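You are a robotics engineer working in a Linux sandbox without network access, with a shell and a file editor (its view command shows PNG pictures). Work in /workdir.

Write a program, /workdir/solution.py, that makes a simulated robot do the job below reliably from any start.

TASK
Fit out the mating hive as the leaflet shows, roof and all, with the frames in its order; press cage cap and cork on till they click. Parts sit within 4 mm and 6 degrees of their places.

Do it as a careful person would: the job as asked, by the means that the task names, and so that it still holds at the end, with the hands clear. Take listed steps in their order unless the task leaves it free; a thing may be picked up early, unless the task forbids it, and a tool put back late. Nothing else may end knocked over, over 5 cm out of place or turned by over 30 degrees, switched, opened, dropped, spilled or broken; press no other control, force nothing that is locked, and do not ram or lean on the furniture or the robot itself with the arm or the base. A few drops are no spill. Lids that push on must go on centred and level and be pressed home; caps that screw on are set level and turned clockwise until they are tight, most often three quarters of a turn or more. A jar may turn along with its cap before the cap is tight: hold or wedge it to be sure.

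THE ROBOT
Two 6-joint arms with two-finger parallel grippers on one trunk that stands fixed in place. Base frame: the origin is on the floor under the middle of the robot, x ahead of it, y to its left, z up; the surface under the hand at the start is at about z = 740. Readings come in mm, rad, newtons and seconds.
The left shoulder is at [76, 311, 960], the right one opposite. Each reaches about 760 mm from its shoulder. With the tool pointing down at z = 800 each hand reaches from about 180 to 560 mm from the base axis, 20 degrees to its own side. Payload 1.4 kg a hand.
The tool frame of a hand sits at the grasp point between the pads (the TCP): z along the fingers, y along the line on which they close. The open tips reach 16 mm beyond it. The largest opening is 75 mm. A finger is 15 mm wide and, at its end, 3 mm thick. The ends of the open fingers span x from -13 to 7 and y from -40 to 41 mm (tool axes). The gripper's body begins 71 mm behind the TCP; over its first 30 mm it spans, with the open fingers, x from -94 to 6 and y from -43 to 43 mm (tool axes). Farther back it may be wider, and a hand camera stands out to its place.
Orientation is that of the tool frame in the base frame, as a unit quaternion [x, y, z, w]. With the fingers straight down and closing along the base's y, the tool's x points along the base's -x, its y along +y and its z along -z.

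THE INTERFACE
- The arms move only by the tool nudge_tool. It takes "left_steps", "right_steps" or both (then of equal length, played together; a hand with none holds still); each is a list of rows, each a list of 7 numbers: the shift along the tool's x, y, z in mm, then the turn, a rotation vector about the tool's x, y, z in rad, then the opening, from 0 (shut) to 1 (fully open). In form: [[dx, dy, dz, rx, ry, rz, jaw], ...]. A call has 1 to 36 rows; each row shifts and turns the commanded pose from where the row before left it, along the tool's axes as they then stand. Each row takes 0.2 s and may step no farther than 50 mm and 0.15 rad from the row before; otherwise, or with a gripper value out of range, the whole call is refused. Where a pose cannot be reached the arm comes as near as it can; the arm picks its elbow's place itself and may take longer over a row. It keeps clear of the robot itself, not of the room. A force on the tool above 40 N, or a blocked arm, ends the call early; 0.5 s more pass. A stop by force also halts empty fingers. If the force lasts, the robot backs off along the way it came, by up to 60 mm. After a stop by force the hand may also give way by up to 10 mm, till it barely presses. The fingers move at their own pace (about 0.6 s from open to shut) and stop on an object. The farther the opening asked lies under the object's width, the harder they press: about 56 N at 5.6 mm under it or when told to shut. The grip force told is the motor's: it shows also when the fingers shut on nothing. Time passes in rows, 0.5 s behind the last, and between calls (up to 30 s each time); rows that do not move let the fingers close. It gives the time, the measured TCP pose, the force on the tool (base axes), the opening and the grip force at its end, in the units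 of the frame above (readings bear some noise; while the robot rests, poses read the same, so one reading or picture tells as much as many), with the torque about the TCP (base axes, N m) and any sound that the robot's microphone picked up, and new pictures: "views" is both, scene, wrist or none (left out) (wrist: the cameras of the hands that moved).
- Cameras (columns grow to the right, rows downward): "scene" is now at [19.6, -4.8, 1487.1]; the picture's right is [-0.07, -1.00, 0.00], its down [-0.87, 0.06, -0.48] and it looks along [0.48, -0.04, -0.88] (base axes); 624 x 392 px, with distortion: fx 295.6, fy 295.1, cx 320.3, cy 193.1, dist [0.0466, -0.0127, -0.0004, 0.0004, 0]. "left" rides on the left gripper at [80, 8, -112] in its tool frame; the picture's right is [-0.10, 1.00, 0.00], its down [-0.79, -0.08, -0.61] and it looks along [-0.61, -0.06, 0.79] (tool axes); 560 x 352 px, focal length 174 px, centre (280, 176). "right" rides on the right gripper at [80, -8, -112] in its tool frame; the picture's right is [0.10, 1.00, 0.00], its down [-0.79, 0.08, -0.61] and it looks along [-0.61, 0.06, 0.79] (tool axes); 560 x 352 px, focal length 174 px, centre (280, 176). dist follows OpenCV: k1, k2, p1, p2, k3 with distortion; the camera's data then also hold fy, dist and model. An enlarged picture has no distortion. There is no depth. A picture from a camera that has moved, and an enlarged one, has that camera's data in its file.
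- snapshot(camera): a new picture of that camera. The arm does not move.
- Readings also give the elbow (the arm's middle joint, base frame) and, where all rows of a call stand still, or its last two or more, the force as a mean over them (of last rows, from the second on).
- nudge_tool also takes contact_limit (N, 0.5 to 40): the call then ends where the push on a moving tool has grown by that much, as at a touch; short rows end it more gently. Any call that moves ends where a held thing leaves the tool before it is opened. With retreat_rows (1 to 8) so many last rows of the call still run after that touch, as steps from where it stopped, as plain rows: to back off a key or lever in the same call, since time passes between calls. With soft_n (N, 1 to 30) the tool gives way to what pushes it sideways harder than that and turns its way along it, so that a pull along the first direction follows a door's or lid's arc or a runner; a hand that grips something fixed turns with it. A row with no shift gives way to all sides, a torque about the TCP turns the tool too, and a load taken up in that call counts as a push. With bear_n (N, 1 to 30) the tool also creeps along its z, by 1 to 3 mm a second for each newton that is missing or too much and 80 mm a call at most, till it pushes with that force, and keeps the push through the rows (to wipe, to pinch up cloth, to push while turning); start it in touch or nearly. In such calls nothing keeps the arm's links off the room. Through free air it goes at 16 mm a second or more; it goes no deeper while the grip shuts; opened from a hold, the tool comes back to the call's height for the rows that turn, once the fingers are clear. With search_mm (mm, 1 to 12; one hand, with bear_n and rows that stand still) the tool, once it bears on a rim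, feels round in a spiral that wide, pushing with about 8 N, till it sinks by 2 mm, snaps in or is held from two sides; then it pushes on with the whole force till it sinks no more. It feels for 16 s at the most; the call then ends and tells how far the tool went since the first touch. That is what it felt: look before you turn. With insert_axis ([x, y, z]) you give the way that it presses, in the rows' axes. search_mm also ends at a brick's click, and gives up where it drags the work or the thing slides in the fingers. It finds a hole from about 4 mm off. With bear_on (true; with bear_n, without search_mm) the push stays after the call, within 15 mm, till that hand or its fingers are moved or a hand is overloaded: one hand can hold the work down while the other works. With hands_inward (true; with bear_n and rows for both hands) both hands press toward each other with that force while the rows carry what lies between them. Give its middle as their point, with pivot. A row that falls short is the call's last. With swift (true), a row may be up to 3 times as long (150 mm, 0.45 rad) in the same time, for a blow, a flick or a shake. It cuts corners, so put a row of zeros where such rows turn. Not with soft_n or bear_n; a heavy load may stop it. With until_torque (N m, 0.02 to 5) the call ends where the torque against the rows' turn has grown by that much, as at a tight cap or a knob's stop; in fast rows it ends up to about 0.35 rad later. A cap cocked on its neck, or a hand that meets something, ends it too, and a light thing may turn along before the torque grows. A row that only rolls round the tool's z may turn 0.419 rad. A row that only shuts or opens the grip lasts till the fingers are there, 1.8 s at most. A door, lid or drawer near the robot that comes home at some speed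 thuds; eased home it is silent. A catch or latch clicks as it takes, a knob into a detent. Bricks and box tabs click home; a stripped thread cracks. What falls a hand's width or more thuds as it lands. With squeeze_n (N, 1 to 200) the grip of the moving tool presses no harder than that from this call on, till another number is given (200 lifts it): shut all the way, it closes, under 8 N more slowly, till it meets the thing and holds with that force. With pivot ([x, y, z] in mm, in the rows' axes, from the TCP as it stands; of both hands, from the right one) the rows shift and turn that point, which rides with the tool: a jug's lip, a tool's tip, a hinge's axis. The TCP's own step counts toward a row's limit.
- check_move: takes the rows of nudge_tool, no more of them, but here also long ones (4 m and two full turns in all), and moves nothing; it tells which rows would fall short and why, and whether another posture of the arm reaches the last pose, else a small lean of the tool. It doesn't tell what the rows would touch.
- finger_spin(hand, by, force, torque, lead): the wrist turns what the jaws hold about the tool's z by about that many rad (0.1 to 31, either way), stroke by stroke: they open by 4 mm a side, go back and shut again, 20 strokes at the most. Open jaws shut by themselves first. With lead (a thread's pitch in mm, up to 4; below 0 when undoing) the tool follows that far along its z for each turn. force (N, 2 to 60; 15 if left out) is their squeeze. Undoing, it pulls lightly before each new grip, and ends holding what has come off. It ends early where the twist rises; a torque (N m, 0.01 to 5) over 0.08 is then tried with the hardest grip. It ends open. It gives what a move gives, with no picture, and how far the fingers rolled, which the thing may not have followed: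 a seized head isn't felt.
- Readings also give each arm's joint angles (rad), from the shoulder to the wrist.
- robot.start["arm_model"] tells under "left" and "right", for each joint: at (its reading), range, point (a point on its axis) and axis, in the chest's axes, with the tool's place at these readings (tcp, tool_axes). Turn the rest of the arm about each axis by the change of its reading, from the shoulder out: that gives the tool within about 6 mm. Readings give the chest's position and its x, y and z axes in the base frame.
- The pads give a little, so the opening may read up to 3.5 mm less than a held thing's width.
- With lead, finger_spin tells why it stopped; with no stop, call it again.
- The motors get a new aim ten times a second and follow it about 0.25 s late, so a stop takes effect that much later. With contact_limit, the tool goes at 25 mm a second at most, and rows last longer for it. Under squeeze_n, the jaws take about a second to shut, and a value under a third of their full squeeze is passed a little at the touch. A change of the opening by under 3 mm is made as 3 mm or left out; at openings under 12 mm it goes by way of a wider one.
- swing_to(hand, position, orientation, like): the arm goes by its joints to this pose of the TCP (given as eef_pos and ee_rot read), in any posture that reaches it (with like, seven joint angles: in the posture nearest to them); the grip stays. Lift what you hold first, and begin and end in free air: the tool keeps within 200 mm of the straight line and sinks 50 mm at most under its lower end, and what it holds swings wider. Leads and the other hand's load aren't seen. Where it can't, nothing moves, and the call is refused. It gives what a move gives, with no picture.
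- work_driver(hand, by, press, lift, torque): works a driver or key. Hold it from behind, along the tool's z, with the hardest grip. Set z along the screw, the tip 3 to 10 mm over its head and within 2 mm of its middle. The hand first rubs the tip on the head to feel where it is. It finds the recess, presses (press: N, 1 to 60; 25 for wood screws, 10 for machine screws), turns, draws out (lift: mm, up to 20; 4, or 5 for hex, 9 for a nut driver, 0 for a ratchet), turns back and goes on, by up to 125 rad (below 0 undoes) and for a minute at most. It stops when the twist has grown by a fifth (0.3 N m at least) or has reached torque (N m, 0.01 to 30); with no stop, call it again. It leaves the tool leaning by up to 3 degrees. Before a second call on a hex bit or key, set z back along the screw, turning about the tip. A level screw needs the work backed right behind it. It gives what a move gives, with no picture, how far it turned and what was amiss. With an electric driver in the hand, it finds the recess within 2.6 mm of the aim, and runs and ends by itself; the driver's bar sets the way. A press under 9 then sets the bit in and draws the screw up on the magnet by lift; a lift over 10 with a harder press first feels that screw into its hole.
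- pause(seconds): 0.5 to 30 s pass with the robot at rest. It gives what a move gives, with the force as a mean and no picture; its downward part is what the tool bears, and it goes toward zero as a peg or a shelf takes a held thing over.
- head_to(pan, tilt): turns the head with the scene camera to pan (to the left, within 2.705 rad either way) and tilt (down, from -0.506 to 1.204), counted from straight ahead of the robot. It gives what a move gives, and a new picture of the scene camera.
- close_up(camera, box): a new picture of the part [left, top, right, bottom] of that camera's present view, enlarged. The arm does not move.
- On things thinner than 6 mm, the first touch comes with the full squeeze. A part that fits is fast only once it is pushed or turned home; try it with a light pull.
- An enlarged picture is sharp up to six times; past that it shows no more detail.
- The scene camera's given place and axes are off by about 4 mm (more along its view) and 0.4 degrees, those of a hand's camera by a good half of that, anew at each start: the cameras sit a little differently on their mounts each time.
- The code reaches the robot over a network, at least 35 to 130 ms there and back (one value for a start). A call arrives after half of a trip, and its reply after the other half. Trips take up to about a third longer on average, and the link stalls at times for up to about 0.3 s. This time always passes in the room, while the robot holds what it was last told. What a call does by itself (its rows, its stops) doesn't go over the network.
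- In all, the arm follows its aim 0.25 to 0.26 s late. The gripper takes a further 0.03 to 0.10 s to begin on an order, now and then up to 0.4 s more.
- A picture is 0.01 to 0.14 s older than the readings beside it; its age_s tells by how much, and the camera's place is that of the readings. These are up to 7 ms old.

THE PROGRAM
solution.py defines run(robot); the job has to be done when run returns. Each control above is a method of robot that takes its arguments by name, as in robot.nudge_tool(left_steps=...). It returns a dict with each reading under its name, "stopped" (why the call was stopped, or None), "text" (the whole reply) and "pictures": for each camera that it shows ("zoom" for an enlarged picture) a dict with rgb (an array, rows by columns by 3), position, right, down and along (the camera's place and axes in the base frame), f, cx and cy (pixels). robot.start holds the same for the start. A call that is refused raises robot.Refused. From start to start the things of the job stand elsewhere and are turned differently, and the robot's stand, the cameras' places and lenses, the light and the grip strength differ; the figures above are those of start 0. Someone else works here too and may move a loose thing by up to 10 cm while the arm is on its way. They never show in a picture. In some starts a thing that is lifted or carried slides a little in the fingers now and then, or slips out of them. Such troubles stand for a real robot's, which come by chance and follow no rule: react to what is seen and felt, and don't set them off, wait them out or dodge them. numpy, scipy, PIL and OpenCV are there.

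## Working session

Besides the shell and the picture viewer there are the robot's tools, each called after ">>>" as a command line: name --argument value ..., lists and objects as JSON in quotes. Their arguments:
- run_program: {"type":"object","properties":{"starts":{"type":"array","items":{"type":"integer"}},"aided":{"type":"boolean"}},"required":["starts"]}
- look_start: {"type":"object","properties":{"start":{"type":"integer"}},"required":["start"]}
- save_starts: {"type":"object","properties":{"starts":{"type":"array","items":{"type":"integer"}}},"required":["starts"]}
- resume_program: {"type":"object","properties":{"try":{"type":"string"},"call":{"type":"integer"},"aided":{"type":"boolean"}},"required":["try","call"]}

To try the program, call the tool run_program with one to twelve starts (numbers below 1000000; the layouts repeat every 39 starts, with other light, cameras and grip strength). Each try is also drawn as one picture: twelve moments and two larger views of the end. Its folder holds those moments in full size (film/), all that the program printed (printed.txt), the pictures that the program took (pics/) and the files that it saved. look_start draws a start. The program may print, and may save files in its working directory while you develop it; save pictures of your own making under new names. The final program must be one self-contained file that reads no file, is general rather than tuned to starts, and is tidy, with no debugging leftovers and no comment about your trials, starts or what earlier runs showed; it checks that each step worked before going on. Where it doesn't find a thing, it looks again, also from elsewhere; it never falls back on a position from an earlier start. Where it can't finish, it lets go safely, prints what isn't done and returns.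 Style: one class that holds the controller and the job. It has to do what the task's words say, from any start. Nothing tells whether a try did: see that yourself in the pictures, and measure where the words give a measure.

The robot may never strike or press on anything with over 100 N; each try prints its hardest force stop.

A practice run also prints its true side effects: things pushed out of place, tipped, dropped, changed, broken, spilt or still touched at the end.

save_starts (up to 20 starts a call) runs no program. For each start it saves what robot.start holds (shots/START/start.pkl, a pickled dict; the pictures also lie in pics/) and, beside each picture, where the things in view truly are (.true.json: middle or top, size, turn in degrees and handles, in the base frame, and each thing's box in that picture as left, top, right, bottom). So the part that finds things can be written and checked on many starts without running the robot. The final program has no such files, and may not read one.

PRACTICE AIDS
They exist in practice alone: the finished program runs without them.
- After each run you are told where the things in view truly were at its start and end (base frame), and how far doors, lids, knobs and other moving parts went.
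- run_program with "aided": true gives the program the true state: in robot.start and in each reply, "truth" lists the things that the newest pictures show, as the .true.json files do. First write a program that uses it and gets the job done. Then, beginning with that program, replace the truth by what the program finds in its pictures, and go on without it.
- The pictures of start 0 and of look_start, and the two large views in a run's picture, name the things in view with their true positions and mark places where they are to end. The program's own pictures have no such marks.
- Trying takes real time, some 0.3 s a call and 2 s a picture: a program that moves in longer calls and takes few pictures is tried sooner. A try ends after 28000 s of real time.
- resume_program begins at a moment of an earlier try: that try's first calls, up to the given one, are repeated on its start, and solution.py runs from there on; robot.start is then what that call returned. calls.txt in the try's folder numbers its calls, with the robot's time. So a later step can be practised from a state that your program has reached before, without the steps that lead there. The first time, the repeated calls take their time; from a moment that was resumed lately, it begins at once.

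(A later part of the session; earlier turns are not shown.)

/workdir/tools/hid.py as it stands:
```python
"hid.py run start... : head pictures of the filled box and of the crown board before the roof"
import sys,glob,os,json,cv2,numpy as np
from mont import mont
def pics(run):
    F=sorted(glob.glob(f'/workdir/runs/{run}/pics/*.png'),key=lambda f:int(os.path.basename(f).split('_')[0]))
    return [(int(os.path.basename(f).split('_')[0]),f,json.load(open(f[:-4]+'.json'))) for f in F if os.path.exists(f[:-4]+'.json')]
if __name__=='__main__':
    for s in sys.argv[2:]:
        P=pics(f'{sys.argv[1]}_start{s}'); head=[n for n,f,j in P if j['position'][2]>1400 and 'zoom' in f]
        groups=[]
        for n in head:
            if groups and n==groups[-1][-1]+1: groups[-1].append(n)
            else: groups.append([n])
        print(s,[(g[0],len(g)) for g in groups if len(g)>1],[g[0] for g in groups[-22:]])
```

>>> run_program --starts '[262,263,264,265,266,267,268,269,270,271,272,273]' --aided false

```text
start 262: the program ran to its end; ended at 1884 s after 1326 calls; force stops 0; side effects: none; picture: runs/047_start262/film.png
truly, at the start (base frame, mm): hive box middle [620.0, -49.0, 807.0], turned 156.0 degrees; landing board middle [673.0, 192.0, 753.0], turned -163.0 degrees; mouse guard middle [798.0, 279.0, 745.0], turned 7.0 degrees; foundation frame middle [462.0, 327.0, 797.0], turned -98.0 degrees; brood frame middle [451.0, 248.0, 797.0], turned -98.0 degrees; brood frame middle [468.0, 367.0, 797.0], turned -98.0 degrees; honey frame middle [456.0, 287.0, 797.0], turned -98.0 degrees; frame feeder middle [443.0, 193.0, 797.0], turned -98.0 degrees; feeder float middle [406.0, 68.0, 782.0], turned 8.0 degrees; crown board middle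 [448.0, -417.0, 755.0], turned -76.0 degrees; queen cage middle [584.0, 363.0, 776.0], turned 163.0 degrees; hive roof middle [675.0, -323.0, 773.0], turned -89.0 degrees; cage cap middle [435.0, -59.0, 746.0], turned -138.0 degrees; feed cork middle [411.0, -164.0, 752.0], turned 58.0 degrees; frame rack middle [455.0, 278.0, 787.0], turned -98.0 degrees
truly, at the end (base frame, mm): hive box middle [455.0, -16.0, 807.0], turned -132.0 degrees; landing board middle [399.0, 35.0, 759.0], turned -132.0 degrees; mouse guard middle [389.0, 44.0, 794.0], turned -132.0 degrees; brood frame middle [466.0, -13.0, 824.0], turned -132.0 degrees; frame feeder middle [409.0, -75.0, 824.0], turned -132.0 degrees; crown board middle [458.0, -20.0, 890.0], turned -131.0 degrees; queen cage middle [449.0, 26.0, 861.0], turned 49.0 degrees; hive roof middle [459.0, -20.0, 900.0], turned -132.0 degrees
Trouble: the roof isn't where it was.
Trouble: the cork is gone.
Trouble: the cork is gone.
The hive is fitted out.

start 263: the program ran to its end; ended at 1328 s after 1042 calls; force stops 0; side effects: none; picture: runs/047_start263/film.png
truly, at the start (base frame, mm): hive box middle [434.0, -48.0, 807.0], turned -90.0 degrees; landing board middle [582.0, 79.0, 753.0], turned 94.0 degrees; mouse guard middle [739.0, 319.0, 745.0], turned -93.0 degrees; foundation frame middle [399.0, 285.0, 797.0], turned -103.0 degrees; brood frame middle [381.0, 207.0, 797.0], turned -103.0 degrees; brood frame middle [408.0, 324.0, 797.0], turned -103.0 degrees; honey frame middle [390.0, 246.0, 797.0], turned -103.0 degrees; frame feeder middle [368.0, 153.0, 797.0], turned -103.0 degrees; feeder float middle [278.0, -96.0, 782.0], turned 151.0 degrees; crown board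 middle [320.0, -463.0, 755.0], turned 93.0 degrees; queen cage middle [297.0, 412.0, 776.0], turned -44.0 degrees; hive roof middle [534.0, -331.0, 773.0], turned -82.0 degrees; feed cork middle [332.0, -273.0, 752.0], turned 49.0 degrees; frame rack middle [387.0, 236.0, 787.0], turned -103.0 degrees; parts block middle [550.0, 310.0, 752.0], turned -90.0 degrees
truly, at the end (base frame, mm): hive box middle [354.0, 8.0, 807.0], turned 3.0 degrees; landing board middle [358.0, -67.0, 759.0], turned 3.0 degrees; mouse guard middle [358.0, -81.0, 794.0], turned 3.0 degrees; brood frame middle [343.0, 14.0, 824.0], turned -177.0 degrees; frame feeder middle [426.0, 17.0, 824.0], turned -177.0 degrees; crown board middle [354.0, 14.0, 890.0], turned 2.0 degrees; queen cage middle [329.0, -24.0, 861.0], turned 2.0 degrees; hive roof middle [354.0, 13.0, 900.0], turned 2.0 degrees; feed cork middle [427.0, 55.0, 885.0], turned -179.0 degrees
The hive is fitted out.

start 264: the program ran to its end; ended at 1916 s after 1404 calls; force stops 0; side effects: none; picture: runs/047_start264/film.png
truly, at the start (base frame, mm): hive box middle [543.0, 36.0, 807.0], turned 16.0 degrees; landing board middle [612.0, 228.0, 753.0], turned -81.0 degrees; mouse guard middle [720.0, 292.0, 745.0], turned 118.0 degrees; foundation frame middle [412.0, 388.0, 797.0], turned -76.0 degrees; brood frame middle [431.0, 311.0, 797.0], turned -76.0 degrees; brood frame middle [402.0, 427.0, 797.0], turned -76.0 degrees; honey frame middle [422.0, 349.0, 797.0], turned -76.0 degrees; frame feeder middle [445.0, 257.0, 797.0], turned -76.0 degrees; feeder float middle [370.0, -146.0, 782.0], turned -78.0 degrees; crown board middle [390.0, -355.0, 755.0], turned -89.0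 degrees; hive roof middle [633.0, -265.0, 773.0], turned -91.0 degrees; cage cap middle [378.0, -67.0, 746.0], turned -166.0 degrees; feed cork middle [342.0, -2.0, 752.0], turned 107.0 degrees; frame rack middle [424.0, 340.0, 787.0], turned -76.0 degrees; parts block middle [600.0, 360.0, 752.0], turned -90.0 degrees
truly, at the end (base frame, mm): hive box middle [424.0, 62.0, 807.0], turned 19.0 degrees; landing board middle [448.0, -10.0, 759.0], turned 19.0 degrees; mouse guard middle [454.0, -22.0, 794.0], turned 19.0 degrees; hive roof middle [423.0, 68.0, 900.0], turned 19.0 degrees; frame rack middle [424.0, 340.0, 787.0], turned -76.0 degrees
Trouble: the roof doesn't go in.
The hive is fitted out.

start 265: the program ran to its end; ended at 1404 s after 1048 calls; force stops 0; side effects: none; picture: runs/047_start265/film.png
truly, at the start (base frame, mm): hive box middle [386.0, -28.0, 807.0], turned -91.0 degrees; landing board middle [555.0, 140.0, 753.0], turned -99.0 degrees; mouse guard middle [634.0, 291.0, 745.0], turned -84.0 degrees; foundation frame middle [302.0, 336.0, 797.0], turned -84.0 degrees; brood frame middle [310.0, 256.0, 797.0], turned -84.0 degrees; brood frame middle [298.0, 375.0, 797.0], turned -84.0 degrees; honey frame middle [306.0, 296.0, 797.0], turned -84.0 degrees; frame feeder middle [541.0, -24.0, 787.0], turned -160.0 degrees; feeder float middle [253.0, -38.0, 782.0], turned 0.0 degrees; crown board middle [278.0, -402.0, 755.0], turned -90.0 degrees; queen cage middle [468.0, 163.0, 776.0], turned -140.0 degrees; hive roof middle [513.0, -322.0, 773.0], turned -90.0 degrees; cage cap middle [316.0, -186.0, 746.0], turned 135.0 degrees; feed cork middle [267.0, -221.0, 752.0], turned 172.0 degrees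; frame rack middle [307.0, 286.0, 787.0], turned -84.0 degrees; parts block middle [500.0, 310.0, 752.0], turned -90.0 degrees
truly, at the end (base frame, mm): hive box middle [359.0, 30.0, 807.0], turned -7.0 degrees; landing board middle [350.0, -45.0, 759.0], turned -7.0 degrees; mouse guard middle [349.0, -59.0, 794.0], turned -7.0 degrees; frame feeder middle [432.0, 27.0, 824.0], turned 173.0 degrees; crown board middle [360.0, 34.0, 890.0], turned -7.0 degrees; queen cage middle [329.0, 0.0, 861.0], turned 173.0 degrees; hive roof middle [361.0, 35.0, 900.0], turned -6.0 degrees; cage cap middle [329.0, 0.0, 896.0], turned 157.0 degrees; feed cork middle [438.0, 63.0, 885.0], turned -112.0 degrees; frame rack middle [307.0, 286.0, 787.0], turned -84.0 degrees
The hive is fitted out.

start 266: the program ran to its end; ended at 1188 s after 934 calls; force stops 0; side effects: none; picture: runs/047_start266/film.png
truly, at the start (base frame, mm): hive box middle [342.0, -104.0, 807.0], turned 177.0 degrees; landing board middle [472.0, 98.0, 753.0], turned 40.0 degrees; mouse guard middle [410.0, 421.0, 745.0], turned 108.0 degrees; foundation frame middle [272.0, 325.0, 797.0], turned -90.0 degrees; brood frame middle [273.0, 245.0, 797.0], turned -90.0 degrees; brood frame middle [272.0, 365.0, 797.0], turned -90.0 degrees; honey frame middle [273.0, 285.0, 797.0], turned -90.0 degrees; frame feeder middle [273.0, 190.0, 797.0], turned -90.0 degrees; feeder float middle [564.0, -176.0, 782.0], turned -145.0 degrees; crown board middle [296.0, -359.0, 755.0], turned -89.0 degrees; queen cage middle [651.0, 209.0, 776.0], turned 148.0 degrees; hive roof middle [579.0, -446.0, 773.0], turned 20.0 degrees; cage cap middle [488.0, -236.0, 746.0], turned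 131.0 degrees; feed cork middle [362.0, 93.0, 752.0], turned 5.0 degrees; frame rack middle [273.0, 275.0, 787.0], turned -90.0 degrees; parts block middle [500.0, 310.0, 752.0], turned -90.0 degrees
truly, at the end (base frame, mm): hive box middle [381.0, 17.0, 807.0], turned 165.0 degrees; landing board middle [401.0, 89.0, 759.0], turned 165.0 degrees; mouse guard middle [404.0, 103.0, 794.0], turned 165.0 degrees; hive roof middle [381.0, 13.0, 900.0], turned -15.0 degrees; frame rack middle [273.0, 275.0, 787.0], turned -90.0 degrees
The hive is fitted out.

start 267: the program ran to its end; ended at 1565 s after 1116 calls; force stops 0; side effects: none; picture: runs/047_start267/film.png
truly, at the start (base frame, mm): hive box middle [445.0, -66.0, 807.0], turned -165.0 degrees; landing board middle [564.0, 159.0, 753.0], turned -164.0 degrees; mouse guard middle [620.0, 257.0, 745.0], turned -151.0 degrees; foundation frame middle [306.0, 333.0, 797.0], turned -74.0 degrees; brood frame middle [328.0, 256.0, 797.0], turned -74.0 degrees; brood frame middle [295.0, 371.0, 797.0], turned -74.0 degrees; honey frame middle [317.0, 294.0, 797.0], turned -74.0 degrees; frame feeder middle [344.0, 203.0, 797.0], turned -74.0 degrees; feeder float middle [239.0, 15.0, 782.0], turned 86.0 degrees; crown board middle [271.0, -410.0, 755.0], turned -90.0 degrees; queen cage middle [607.0, 369.0, 776.0], turned 121.0 degrees; hive roof middle [498.0, -377.0, 773.0], turned -92.0 degrees; cage cap middle [255.0, -193.0, 746.0], turned -100.0 degrees; feed cork middle [237.0, -59.0, 752.0], turned 165.0 degrees; frame rack middle [320.0, 285.0, 787.0], turned -74.0 degrees; parts block middle [525.0, 283.0, 752.0], turned -89.0 degrees
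truly, at the end (base frame, mm): hive box middle [369.0, 52.0, 807.0], turned 26.0 degrees; landing board middle [402.0, -16.0, 759.0], turned 26.0 degrees; mouse guard middle [408.0, -28.0, 794.0], turned 26.0 degrees; hive roof middle [366.0, 55.0, 900.0], turned 26.0 degrees; frame rack middle [320.0, 285.0, 787.0], turned -74.0 degrees
The hive is fitted out.

start 268: the program ran to its end; ended at 1352 s after 1048 calls; force stops 0; side effects: none; picture: runs/047_start268/film.png
truly, at the start (base frame, mm): hive box middle [451.0, -108.0, 807.0], turned -90.0 degrees; landing board middle [533.0, 109.0, 753.0], turned 100.0 degrees; mouse guard middle [643.0, 315.0, 745.0], turned 156.0 degrees; foundation frame middle [366.0, 269.0, 797.0], turned -93.0 degrees; brood frame middle [362.0, 189.0, 797.0], turned -93.0 degrees; brood frame middle [368.0, 309.0, 797.0], turned -93.0 degrees; honey frame middle [364.0, 229.0, 797.0], turned -93.0 degrees; frame feeder middle [359.0, 134.0, 797.0], turned -93.0 degrees; feeder float middle [329.0, -86.0, 782.0], turned -2.0 degrees; crown board middle [334.0, -437.0, 755.0], turned -95.0 degrees; queen cage middle [251.0, 95.0, 776.0], turned 18.0 degrees; hive roof middle [566.0, -414.0, 773.0], turned -91.0 degrees; cage cap middle [282.0, -156.0, 746.0], turned -114.0 degrees; feed cork middle [298.0, 15.0, 752.0], turned -19.0 degrees; frame rack middle [363.0, 219.0, 787.0], turned -93.0 degrees; parts block middle [551.0, 316.0, 752.0], turned -106.0 degrees
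truly, at the end (base frame, mm): hive box middle [352.0, -1.0, 807.0], turned 5.0 degrees; landing board middle [359.0, -76.0, 759.0], turned 5.0 degrees; mouse guard middle [360.0, -90.0, 794.0], turned 5.0 degrees; frame feeder middle [425.0, 11.0, 824.0], turned -175.0 degrees; feeder float middle [427.0, 8.0, 823.0], turned 5.0 degrees; crown board middle [352.0, 4.0, 890.0], turned 5.0 degrees; queen cage middle [328.0, -37.0, 861.0], turned -175.0 degrees; hive roof middle [353.0, 4.0, 900.0], turned 5.0 degrees; feed cork middle [422.0, 48.0, 885.0], turned 45.0 degrees
Trouble: the cork is gone.
Trouble: the right arm was stopped in row 13 (right hand): the held thing left the tool; the commanded pose is now the measured one.
Trouble: the left arm was stopped in row 8 (left hand): the held thing left the tool; the commanded pose is now the measured one.
The hive is fitted out.

start 269: the program ran to its end; ended at 1117 s after 924 calls; force stops 0; side effects: none; picture: runs/047_start269/film.png
truly, at the start (base frame, mm): hive box middle [424.0, 58.0, 807.0], turned -95.0 degrees; landing board middle [581.0, 278.0, 753.0], turned -144.0 degrees; mouse guard middle [674.0, 452.0, 745.0], turned -147.0 degrees; foundation frame middle [390.0, 425.0, 797.0], turned -87.0 degrees; brood frame middle [394.0, 345.0, 797.0], turned -87.0 degrees; brood frame middle [388.0, 465.0, 797.0], turned -87.0 degrees; honey frame middle [392.0, 385.0, 797.0], turned -87.0 degrees; frame feeder middle [397.0, 290.0, 797.0], turned -87.0 degrees; feeder float middle [280.0, -7.0, 782.0], turned -4.0 degrees; crown board middle [352.0, -403.0, 755.0], turned -99.0 degrees; queen cage middle [597.0, 115.0, 776.0], turned -147.0 degrees; hive roof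 middle [573.0, -273.0, 773.0], turned -93.0 degrees; cage cap middle [579.0, -47.0, 746.0], turned -151.0 degrees; feed cork middle [368.0, -128.0, 752.0], turned -79.0 degrees; frame rack middle [392.0, 375.0, 787.0], turned -87.0 degrees; parts block middle [550.0, 410.0, 752.0], turned -90.0 degrees
truly, at the end (base frame, mm): hive box middle [373.0, 18.0, 807.0], turned -155.0 degrees; landing board middle [342.0, 86.0, 759.0], turned -155.0 degrees; mouse guard middle [335.0, 99.0, 794.0], turned -155.0 degrees; crown board middle [375.0, 13.0, 890.0], turned -155.0 degrees; queen cage middle [384.0, 60.0, 861.0], turned -155.0 degrees; hive roof middle [375.0, 14.0, 900.0], turned -155.0 degrees; cage cap middle [384.0, 60.0, 896.0], turned -137.0 degrees; feed cork middle [323.0, -52.0, 885.0], turned -103.0 degrees; frame rack middle [392.0, 375.0, 787.0], turned -87.0 degrees
Trouble: the right arm was stopped in row 5 (right hand): the held thing left the tool; the commanded pose is now the measured one.
Trouble: the cork isn't where it was.
The hive is fitted out.

start 270: the program ran to its end; ended at 1549 s after 1074 calls; force stops 0; side effects: none; picture: runs/047_start270/film.png
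truly, at the start (base frame, mm): hive box middle [487.0, -81.0, 807.0], turned -87.0 degrees; landing board middle [657.0, -27.0, 753.0], turned 163.0 degrees; mouse guard middle [700.0, 215.0, 745.0], turned -126.0 degrees; foundation frame middle [424.0, 242.0, 797.0], turned -95.0 degrees; brood frame middle [416.0, 163.0, 797.0], turned -95.0 degrees; brood frame middle [428.0, 282.0, 797.0], turned -95.0 degrees; honey frame middle [420.0, 202.0, 797.0], turned -95.0 degrees; frame feeder middle [483.0, 414.0, 787.0], turned -113.0 degrees; feeder float middle [342.0, -68.0, 782.0], turned -10.0 degrees; crown board middle [374.0, -400.0, 755.0], turned -87.0 degrees; queen cage middle [638.0, 138.0, 776.0], turned 12.0 degrees; hive roof middle [624.0, -398.0, 773.0], turned -86.0 degrees; feed cork middle [338.0, -187.0, 752.0], turned 72.0 degrees; frame rack middle [419.0, 192.0, 787.0], turned -95.0 degrees; parts block middle [600.0, 260.0, 752.0], turned -90.0 degrees
truly, at the end (base frame, mm): hive box middle [422.0, -128.0, 807.0], turned -137.0 degrees; landing board middle [370.0, -73.0, 759.0], turned -137.0 degrees; mouse guard middle [361.0, -63.0, 794.0], turned -137.0 degrees; hive roof middle [426.0, -132.0, 900.0], turned 43.0 degrees
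The hive is fitted out.

start 271: the program ran to its end; ended at 1170 s after 876 calls; force stops 0; side effects: none; picture: runs/047_start271/film.png
truly, at the start (base frame, mm): hive box middle [514.0, -51.0, 807.0], turned 174.0 degrees; landing board middle [560.0, 224.0, 753.0], turned -94.0 degrees; mouse guard middle [464.0, 136.0, 745.0], turned 174.0 degrees; foundation frame middle [370.0, 350.0, 797.0], turned -90.0 degrees; brood frame middle [370.0, 270.0, 797.0], turned -90.0 degrees; brood frame middle [370.0, 390.0, 797.0], turned -90.0 degrees; honey frame middle [370.0, 310.0, 797.0], turned -90.0 degrees; frame feeder middle [334.0, 483.0, 787.0], turned -102.0 degrees; feeder float middle [305.0, 59.0, 782.0], turned 113.0 degrees; crown board middle [335.0, -310.0, 755.0], turned -91.0 degrees; queen cage middle [572.0, 106.0, 776.0], turned -137.0 degrees; hive roof middle [555.0, -357.0, 773.0], turned 103.0 degrees; cage cap middle [307.0, 142.0, 746.0], turned 40.0 degrees; feed cork middle [303.0, -37.0, 752.0], turned -88.0 degrees; frame rack middle [370.0, 300.0, 787.0], turned -90.0 degrees; parts block middle [550.0, 360.0, 752.0], turned -90.0 degrees
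truly, at the end (base frame, mm): hive box middle [349.0, 11.0, 807.0], turned -3.0 degrees; landing board middle [346.0, -64.0, 759.0], turned -3.0 degrees; mouse guard middle [343.0, -78.0, 794.0], turned -3.0 degrees; frame feeder middle [422.0, 12.0, 824.0], turned 177.0 degrees; feeder float middle [423.0, 13.0, 823.0], turned -3.0 degrees; crown board middle [352.0, 17.0, 890.0], turned -4.0 degrees; queen cage middle [321.0, -20.0, 861.0], turned 177.0 degrees; hive roof middle [351.0, 17.0, 900.0], turned 177.0 degrees; feed cork middle [428.0, 50.0, 885.0], turned -62.0 degrees; frame rack middle [370.0, 300.0, 787.0], turned -90.0 degrees
The hive is fitted out.

start 272: the program ran to its end; ended at 2270 s after 1405 calls; force stops 0; side effects: none; picture: runs/047_start272/film.png
truly, at the start (base frame, mm): hive box middle [485.0, -100.0, 807.0], turned -90.0 degrees; landing board middle [680.0, 33.0, 753.0], turned -1.0 degrees; mouse guard middle [561.0, 137.0, 745.0], turned 155.0 degrees; foundation frame middle [418.0, 248.0, 797.0], turned -89.0 degrees; brood frame middle [419.0, 168.0, 797.0], turned -89.0 degrees; brood frame middle [418.0, 288.0, 797.0], turned -89.0 degrees; honey frame middle [419.0, 208.0, 797.0], turned -89.0 degrees; frame feeder middle [420.0, 113.0, 797.0], turned -89.0 degrees; feeder float middle [325.0, -46.0, 782.0], turned -89.0 degrees; crown board middle [380.0, -383.0, 755.0], turned -86.0 degrees; queen cage middle [300.0, 46.0, 776.0], turned 37.0 degrees; hive roof middle [652.0, -521.0, 773.0], turned 26.0 degrees; feed cork middle [335.0, -187.0, 752.0], turned -170.0 degrees; frame rack middle [419.0, 198.0, 787.0], turned -89.0 degrees; parts block middle [600.0, 260.0, 752.0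], turned -90.0 degrees
truly, at the end (base frame, mm): hive box middle [492.0, -124.0, 807.0], turned -131.0 degrees; landing board middle [434.0, -75.0, 759.0], turned -131.0 degrees; mouse guard middle [424.0, -65.0, 794.0], turned -131.0 degrees; foundation frame middle [548.0, -66.0, 824.0], turned -131.0 degrees; brood frame middle [501.0, -120.0, 824.0], turned -131.0 degrees; honey frame middle [478.0, -145.0, 824.0], turned -131.0 degrees; frame feeder middle [446.0, -183.0, 824.0], turned -131.0 degrees; feeder float middle [448.0, -182.0, 823.0], turned -131.0 degrees; crown board middle [494.0, -126.0, 890.0], turned -131.0 degrees; hive roof middle [495.0, -126.0, 900.0], turned 49.0 degrees
Trouble: the landing board is gone.
The hive is fitted out.

start 273: the program ran to its end; ended at 1697 s after 1200 calls; force stops 0; side effects: none; picture: runs/047_start273/film.png
truly, at the start (base frame, mm): hive box middle [496.0, 13.0, 807.0], turned -83.0 degrees; landing board middle [617.0, 245.0, 753.0], turned 170.0 degrees; mouse guard middle [760.0, 352.0, 745.0], turned -179.0 degrees; foundation frame middle [457.0, 357.0, 797.0], turned -97.0 degrees; brood frame middle [447.0, 278.0, 797.0], turned -97.0 degrees; brood frame middle [462.0, 397.0, 797.0], turned -97.0 degrees; honey frame middle [452.0, 317.0, 797.0], turned -97.0 degrees; frame feeder middle [320.0, 205.0, 787.0], turned 1.0 degrees; crown board middle [379.0, -388.0, 755.0], turned -86.0 degrees; queen cage middle [659.0, 61.0, 776.0], turned 108.0 degrees; hive roof middle [653.0, -393.0, 773.0], turned -35.0 degrees; cage cap middle [436.0, -223.0, 746.0], turned 62.0 degrees; feed cork middle [345.0, -88.0, 752.0], turned -13.0 degrees; frame rack middle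 [450.0, 308.0, 787.0], turned -97.0 degrees; parts block middle [600.0, 360.0, 752.0], turned -90.0 degrees
truly, at the end (base frame, mm): hive box middle [418.0, -56.0, 807.0], turned -144.0 degrees; landing board middle [375.0, 6.0, 759.0], turned -145.0 degrees; mouse guard middle [365.0, 16.0, 794.0], turned -144.0 degrees; brood frame middle [428.0, -54.0, 824.0], turned -144.0 degrees; frame feeder middle [360.0, -103.0, 824.0], turned -145.0 degrees; crown board middle [420.0, -60.0, 890.0], turned -144.0 degrees; queen cage middle [419.0, -14.0, 861.0], turned 36.0 degrees; hive roof middle [420.0, -60.0, 900.0], turned 36.0 degrees
Trouble: the roof isn't where it was.
The hive is fitted out.
```

```bash
cd /workdir/tools && cat endchk.py && cat hid2.py && cat > /tmp/e47.txt <<'E'
262: hive box middle [455.0, -16.0, 807.0], turned -132.0 degrees; landing board middle [399.0, 35.0, 759.0], turned -132.0 degrees; mouse guard middle [389.0, 44.0, 794.0], turned -132.0 degrees; brood frame middle [466.0, -13.0, 824.0], turned -132.0 degrees; frame feeder middle [409.0, -75.0, 824.0], turned -132.0 degrees; crown board middle [458.0, -20.0, 890.0], turned -131.0 degrees; queen cage middle [449.0, 26.0, 861.0], turned 49.0 degrees; hive roof middle [459.0, -20.0, 900.0], turned -132.0 degrees
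263: hive box middle [354.0, 8.0, 807.0], turned 3.0 degrees; landing board middle [358.0, -67.0, 759.0], turned 3.0 degrees; mouse guard middle [358.0, -81.0, 794.0], turned 3.0 degrees; brood frame middle [343.0, 14.0, 824.0], turned -177.0 degrees; frame feeder middle [426.0, 17.0, 824.0], turned -177.0 degrees; crown board middle [354.0, 14.0, 890.0], turned 2.0 degrees; queen cage middle [329.0, -24.0, 861.0], turned 2.0 degrees; hive roof middle [354.0, 13.0, 900.0], turned 2.0 degrees; feed cork middle [427.0, 55.0, 885.0], turned -179.0 degrees
264: hive box middle [424.0, 62.0, 807.0], turned 19.0 degrees; landing board middle [448.0, -10.0, 759.0], turned 19.0 degrees; mouse guard middle [454.0, -22.0, 794.0], turned 19.0 degrees; hive roof middle [423.0, 68.0, 900.0], turned 19.0 degrees
265: hive box middle [359.0, 30.0, 807.0], turned -7.0 degrees; landing board middle [350.0, -45.0, 759.0], turned -7.0 degrees; mouse guard middle [349.0, -59.0, 794.0], turned -7.0 degrees; frame feeder middle [432.0, 27.0, 824.0], turned 173.0 degrees; crown board middle [360.0, 34.0, 890.0], turned -7.0 degrees; queen cage middle [329.0, 0.0, 861.0], turned 173.0 degrees; hive roof middle [361.0, 35.0, 900.0], turned -6.0 degrees; cage cap middle [329.0, 0.0, 896.0], turned 157.0 degrees; feed cork middle [438.0, 63.0, 885.0], turned -112.0 degrees
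266: hive box middle [381.0, 17.0, 807.0], turned 165.0 degrees; landing board middle [401.0, 89.0, 759.0], turned 165.0 degrees; mouse guard middle [404.0, 103.0, 794.0], turned 165.0 degrees; hive roof middle [381.0, 13.0, 900.0], turned -15.0 degrees
267: hive box middle [369.0, 52.0, 807.0], turned 26.0 degrees; landing board middle [402.0, -16.0, 759.0], turned 26.0 degrees; mouse guard middle [408.0, -28.0, 794.0], turned 26.0 degrees; hive roof middle [366.0, 55.0, 900.0], turned 26.0 degrees
268: hive box middle [352.0, -1.0, 807.0], turned 5.0 degrees; landing board middle [359.0, -76.0, 759.0], turned 5.0 degrees; mouse guard middle [360.0, -90.0, 794.0], turned 5.0 degrees; frame feeder middle [425.0, 11.0, 824.0], turned -175.0 degrees; feeder float middle [427.0, 8.0, 823.0], turned 5.0 degrees; crown board middle [352.0, 4.0, 890.0], turned 5.0 degrees; queen cage middle [328.0, -37.0, 861.0], turned -175.0 degrees; hive roof middle [353.0, 4.0, 900.0], turned 5.0 degrees; feed cork middle [422.0, 48.0, 885.0], turned 45.0 degrees
269: hive box middle [373.0, 18.0, 807.0], turned -155.0 degrees; landing board middle [342.0, 86.0, 759.0], turned -155.0 degrees; mouse guard middle [335.0, 99.0, 794.0], turned -155.0 degrees; crown board middle [375.0, 13.0, 890.0], turned -155.0 degrees; queen cage middle [384.0, 60.0, 861.0], turned -155.0 degrees; hive roof middle [375.0, 14.0, 900.0], turned -155.0 degrees; cage cap middle [384.0, 60.0, 896.0], turned -137.0 degrees; feed cork middle [323.0, -52.0, 885.0], turned -103.0 degrees
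270: hive box middle [422.0, -128.0, 807.0], turned -137.0 degrees; landing board middle [370.0, -73.0, 759.0], turned -137.0 degrees; mouse guard middle [361.0, -63.0, 794.0], turned -137.0 degrees; hive roof middle [426.0, -132.0, 900.0], turned 43.0 degrees
271: hive box middle [349.0, 11.0, 807.0], turned -3.0 degrees; landing board middle [346.0, -64.0, 759.0], turned -3.0 degrees; mouse guard middle [343.0, -78.0, 794.0], turned -3.0 degrees; frame feeder middle [422.0, 12.0, 824.0], turned 177.0 degrees; feeder float middle [423.0, 13.0, 823.0], turned -3.0 degrees; crown board middle [352.0, 17.0, 890.0], turned -4.0 degrees; queen cage middle [321.0, -20.0, 861.0], turned 177.0 degrees; hive roof middle [351.0, 17.0, 900.0], turned 177.0 degrees; feed cork middle [428.0, 50.0, 885.0], turned -62.0 degrees
272: hive box middle [492.0, -124.0, 807.0], turned -131.0 degrees; landing board middle [434.0, -75.0, 759.0], turned -131.0 degrees; mouse guard middle [424.0, -65.0, 794.0], turned -131.0 degrees; foundation frame middle [548.0, -66.0, 824.0], turned -131.0 degrees; brood frame middle [501.0, -120.0, 824.0], turned -131.0 degrees; honey frame middle [478.0, -145.0, 824.0], turned -131.0 degrees; frame feeder middle [446.0, -183.0, 824.0], turned -131.0 degrees; feeder float middle [448.0, -182.0, 823.0], turned -131.0 degrees; crown board middle [494.0, -126.0, 890.0], turned -131.0 degrees; hive roof middle [495.0, -126.0, 900.0], turned 49.0 degrees
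273: hive box middle [418.0, -56.0, 807.0], turned -144.0 degrees; landing board middle [375.0, 6.0, 759.0], turned -145.0 degrees; mouse guard middle [365.0, 16.0, 794.0], turned -144.0 degrees; brood frame middle [428.0, -54.0, 824.0], turned -144.0 degrees; frame feeder middle [360.0, -103.0, 824.0], turned -145.0 degrees; crown board middle [420.0, -60.0, 890.0], turned -144.0 degrees; queen cage middle [419.0, -14.0, 861.0], turned 36.0 degrees; hive roof middle [420.0, -60.0, 900.0], turned 36.0 degrees
E
export OMP_NUM_THREADS=1; python3 endchk.py /tmp/e47.txt; ls ../runs/047_start262; ls ../runs/047_start262/pics | wc -l; cmp ../solution.py ../dev/solution_v17_clean.py && cmp ../solution.py ../runs/047_start273/solution.py && echo "solution.py = the file that was tried"
```

```text
"endchk.py file : true end positions (pasted lines 'start: ...') in the box's axes"
import re,sys,numpy as np
for line in open(sys.argv[1]):
    if ':' not in line: continue
    s,rest=line.split(':',1); T=[(n.strip(),np.array(eval(p)),float(a)) for n,p,a in re.findall(r'([a-z ]+) middle (\[[^\]]*\]), turned (-?[\d.]+)',rest)]
    _,c,a=T[0]; r=np.radians(a); R=np.array([[np.cos(r),-np.sin(r),0],[np.sin(r),np.cos(r),0],[0,0,1]]); out=[]
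    for n,p,b in T[1:]:
        if 'rack' in n: continue
        l=(p-c)@R+[0,-4.5,0]; out.append('%s(%.0f %.0f z%.0f t%+.0f)'%(n.split()[-1] if 'frame' not in n and 'board' not in n else n.split()[0 if 'feeder' not in n else 1],l[0],l[1],p[2],(b-a+90)%180-90))
    print(s,' '.join(out))
from hid import *
ims=[]
for s in sys.argv[3:]:
    P=pics(f'{sys.argv[1]}_start{s}'); F={n:f for n,f,j in P}; head=[n for n,f,j in P if j['position'][2]>1400 and 'zoom' in f]
    lone=[n for n in head if n-1 not in F and n+1 not in F]
    five=[n for n in head if all(n+k in head for k in range(5)) and n+5 not in head and n-1 not in head] or [n for n in head if n+1 in head and n+3 in head and n+5 in head and n+2 not in head and n-1 not in head]
    lone=[n for n in lone if n>five[-1]]; print(s,five,lone)
    for n in (five[-1]+1,[n for n in lone if n<max(F)-12][-1]):
        i=cv2.imread(F[n]); cv2.putText(i,f'{s} #{n}',(5,22),0,0.7,(0,255,255),2); ims.append(i)
mont(ims,sys.argv[2],2)
262 landing(-0 -80 z759 t+0) guard(-0 -94 z794 t+0) brood(-10 2 z824 t+0) feeder(75 1 z824 t+0) crown(1 0 z890 t+1) cage(-27 -37 z861 t+1) roof(0 1 z900 t+0)
263 landing(0 -80 z759 t+0) guard(-1 -94 z794 t+0) brood(-11 2 z824 t+0) feeder(72 1 z824 t+0) crown(0 1 z890 t-1) cage(-27 -35 z861 t-1) roof(0 0 z900 t-1) cork(75 39 z885 t-2)
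264 landing(-1 -80 z759 t+0) guard(1 -94 z794 t+0) roof(1 1 z900 t+0)
265 landing(0 -80 z759 t+0) guard(1 -94 z794 t+0) feeder(73 1 z824 t+0) crown(1 -0 z890 t+0) cage(-26 -38 z861 t+0) roof(1 1 z900 t+1) cap(-26 -38 z896 t-16) cork(74 38 z885 t+75)
266 landing(-1 -79 z759 t+0) guard(0 -94 z794 t+0) roof(-1 -1 z900 t+0)
267 landing(-0 -80 z759 t+0) guard(-0 -93 z794 t+0) roof(-1 -0 z900 t+0)
268 landing(0 -80 z759 t+0) guard(0 -94 z794 t+0) feeder(74 1 z824 t+0) float(75 -2 z823 t+0) crown(0 0 z890 t+0) cage(-27 -38 z861 t+0) roof(1 0 z900 t+0) cork(74 38 z885 t+40)
269 landing(-1 -79 z759 t+0) guard(0 -94 z794 t+0) crown(0 1 z890 t+0) cage(-28 -38 z861 t+0) roof(-0 -0 z900 t+0) cap(-28 -38 z896 t+18) cork(75 38 z885 t+52)
270 landing(1 -80 z759 t+0) guard(0 -94 z794 t+0) roof(-0 1 z900 t+0)
271 landing(1 -80 z759 t+0) guard(-1 -94 z794 t+0) feeder(73 0 z824 t+0) float(74 1 z823 t+0) crown(3 2 z890 t-1) cage(-26 -37 z861 t+0) roof(2 2 z900 t+0) cork(77 39 z885 t-59)
272 landing(1 -80 z759 t+0) guard(0 -95 z794 t+0) foundation(-81 -0 z824 t+0) brood(-9 -0 z824 t+0) honey(25 -1 z824 t+0) feeder(75 -1 z824 t+0) float(73 0 z823 t+0) crown(0 -2 z890 t+0) roof(-0 -1 z900 t+0)
273 landing(-2 -80 z759 t-1) guard(1 -94 z794 t+0) brood(-9 -0 z824 t+0) feeder(75 -1 z824 t-1) crown(1 -0 z890 t+0) cage(-25 -38 z861 t+0) roof(1 -0 z900 t+0)
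calls.txt
film
film.png
pics
printed.txt
solution.py
712
solution.py = the file that was tried
```

```bash
cd /workdir/tools && export OMP_NUM_THREADS=1 && python3 hid2.py 047 /workdir/view/h47a.png 262 263 264 265 && python3 hid2.py 047 /workdir/view/h47b.png 266 267 268 269 && python3 hid2.py 047 /workdir/view/h47c.png 270 271 272 273
```

```text
262 [1046] [1112, 1195, 1223, 1318]
263 [816] [870, 886, 1036]
264 [859] [912, 1038, 1276, 1352, 1358]
265 [834] [877, 1029]
266 [652] [696, 873, 906, 967, 973]
267 [796] [846, 1018, 1062, 1146, 1152]
268 [858] [896, 1022]
269 [620] [687, 854, 896]
270 [880] [917, 1034, 1118, 1124]
271 [688] [731, 862]
272 [1170] [1212, 1366]
273 [968] [1006, 1182]
```

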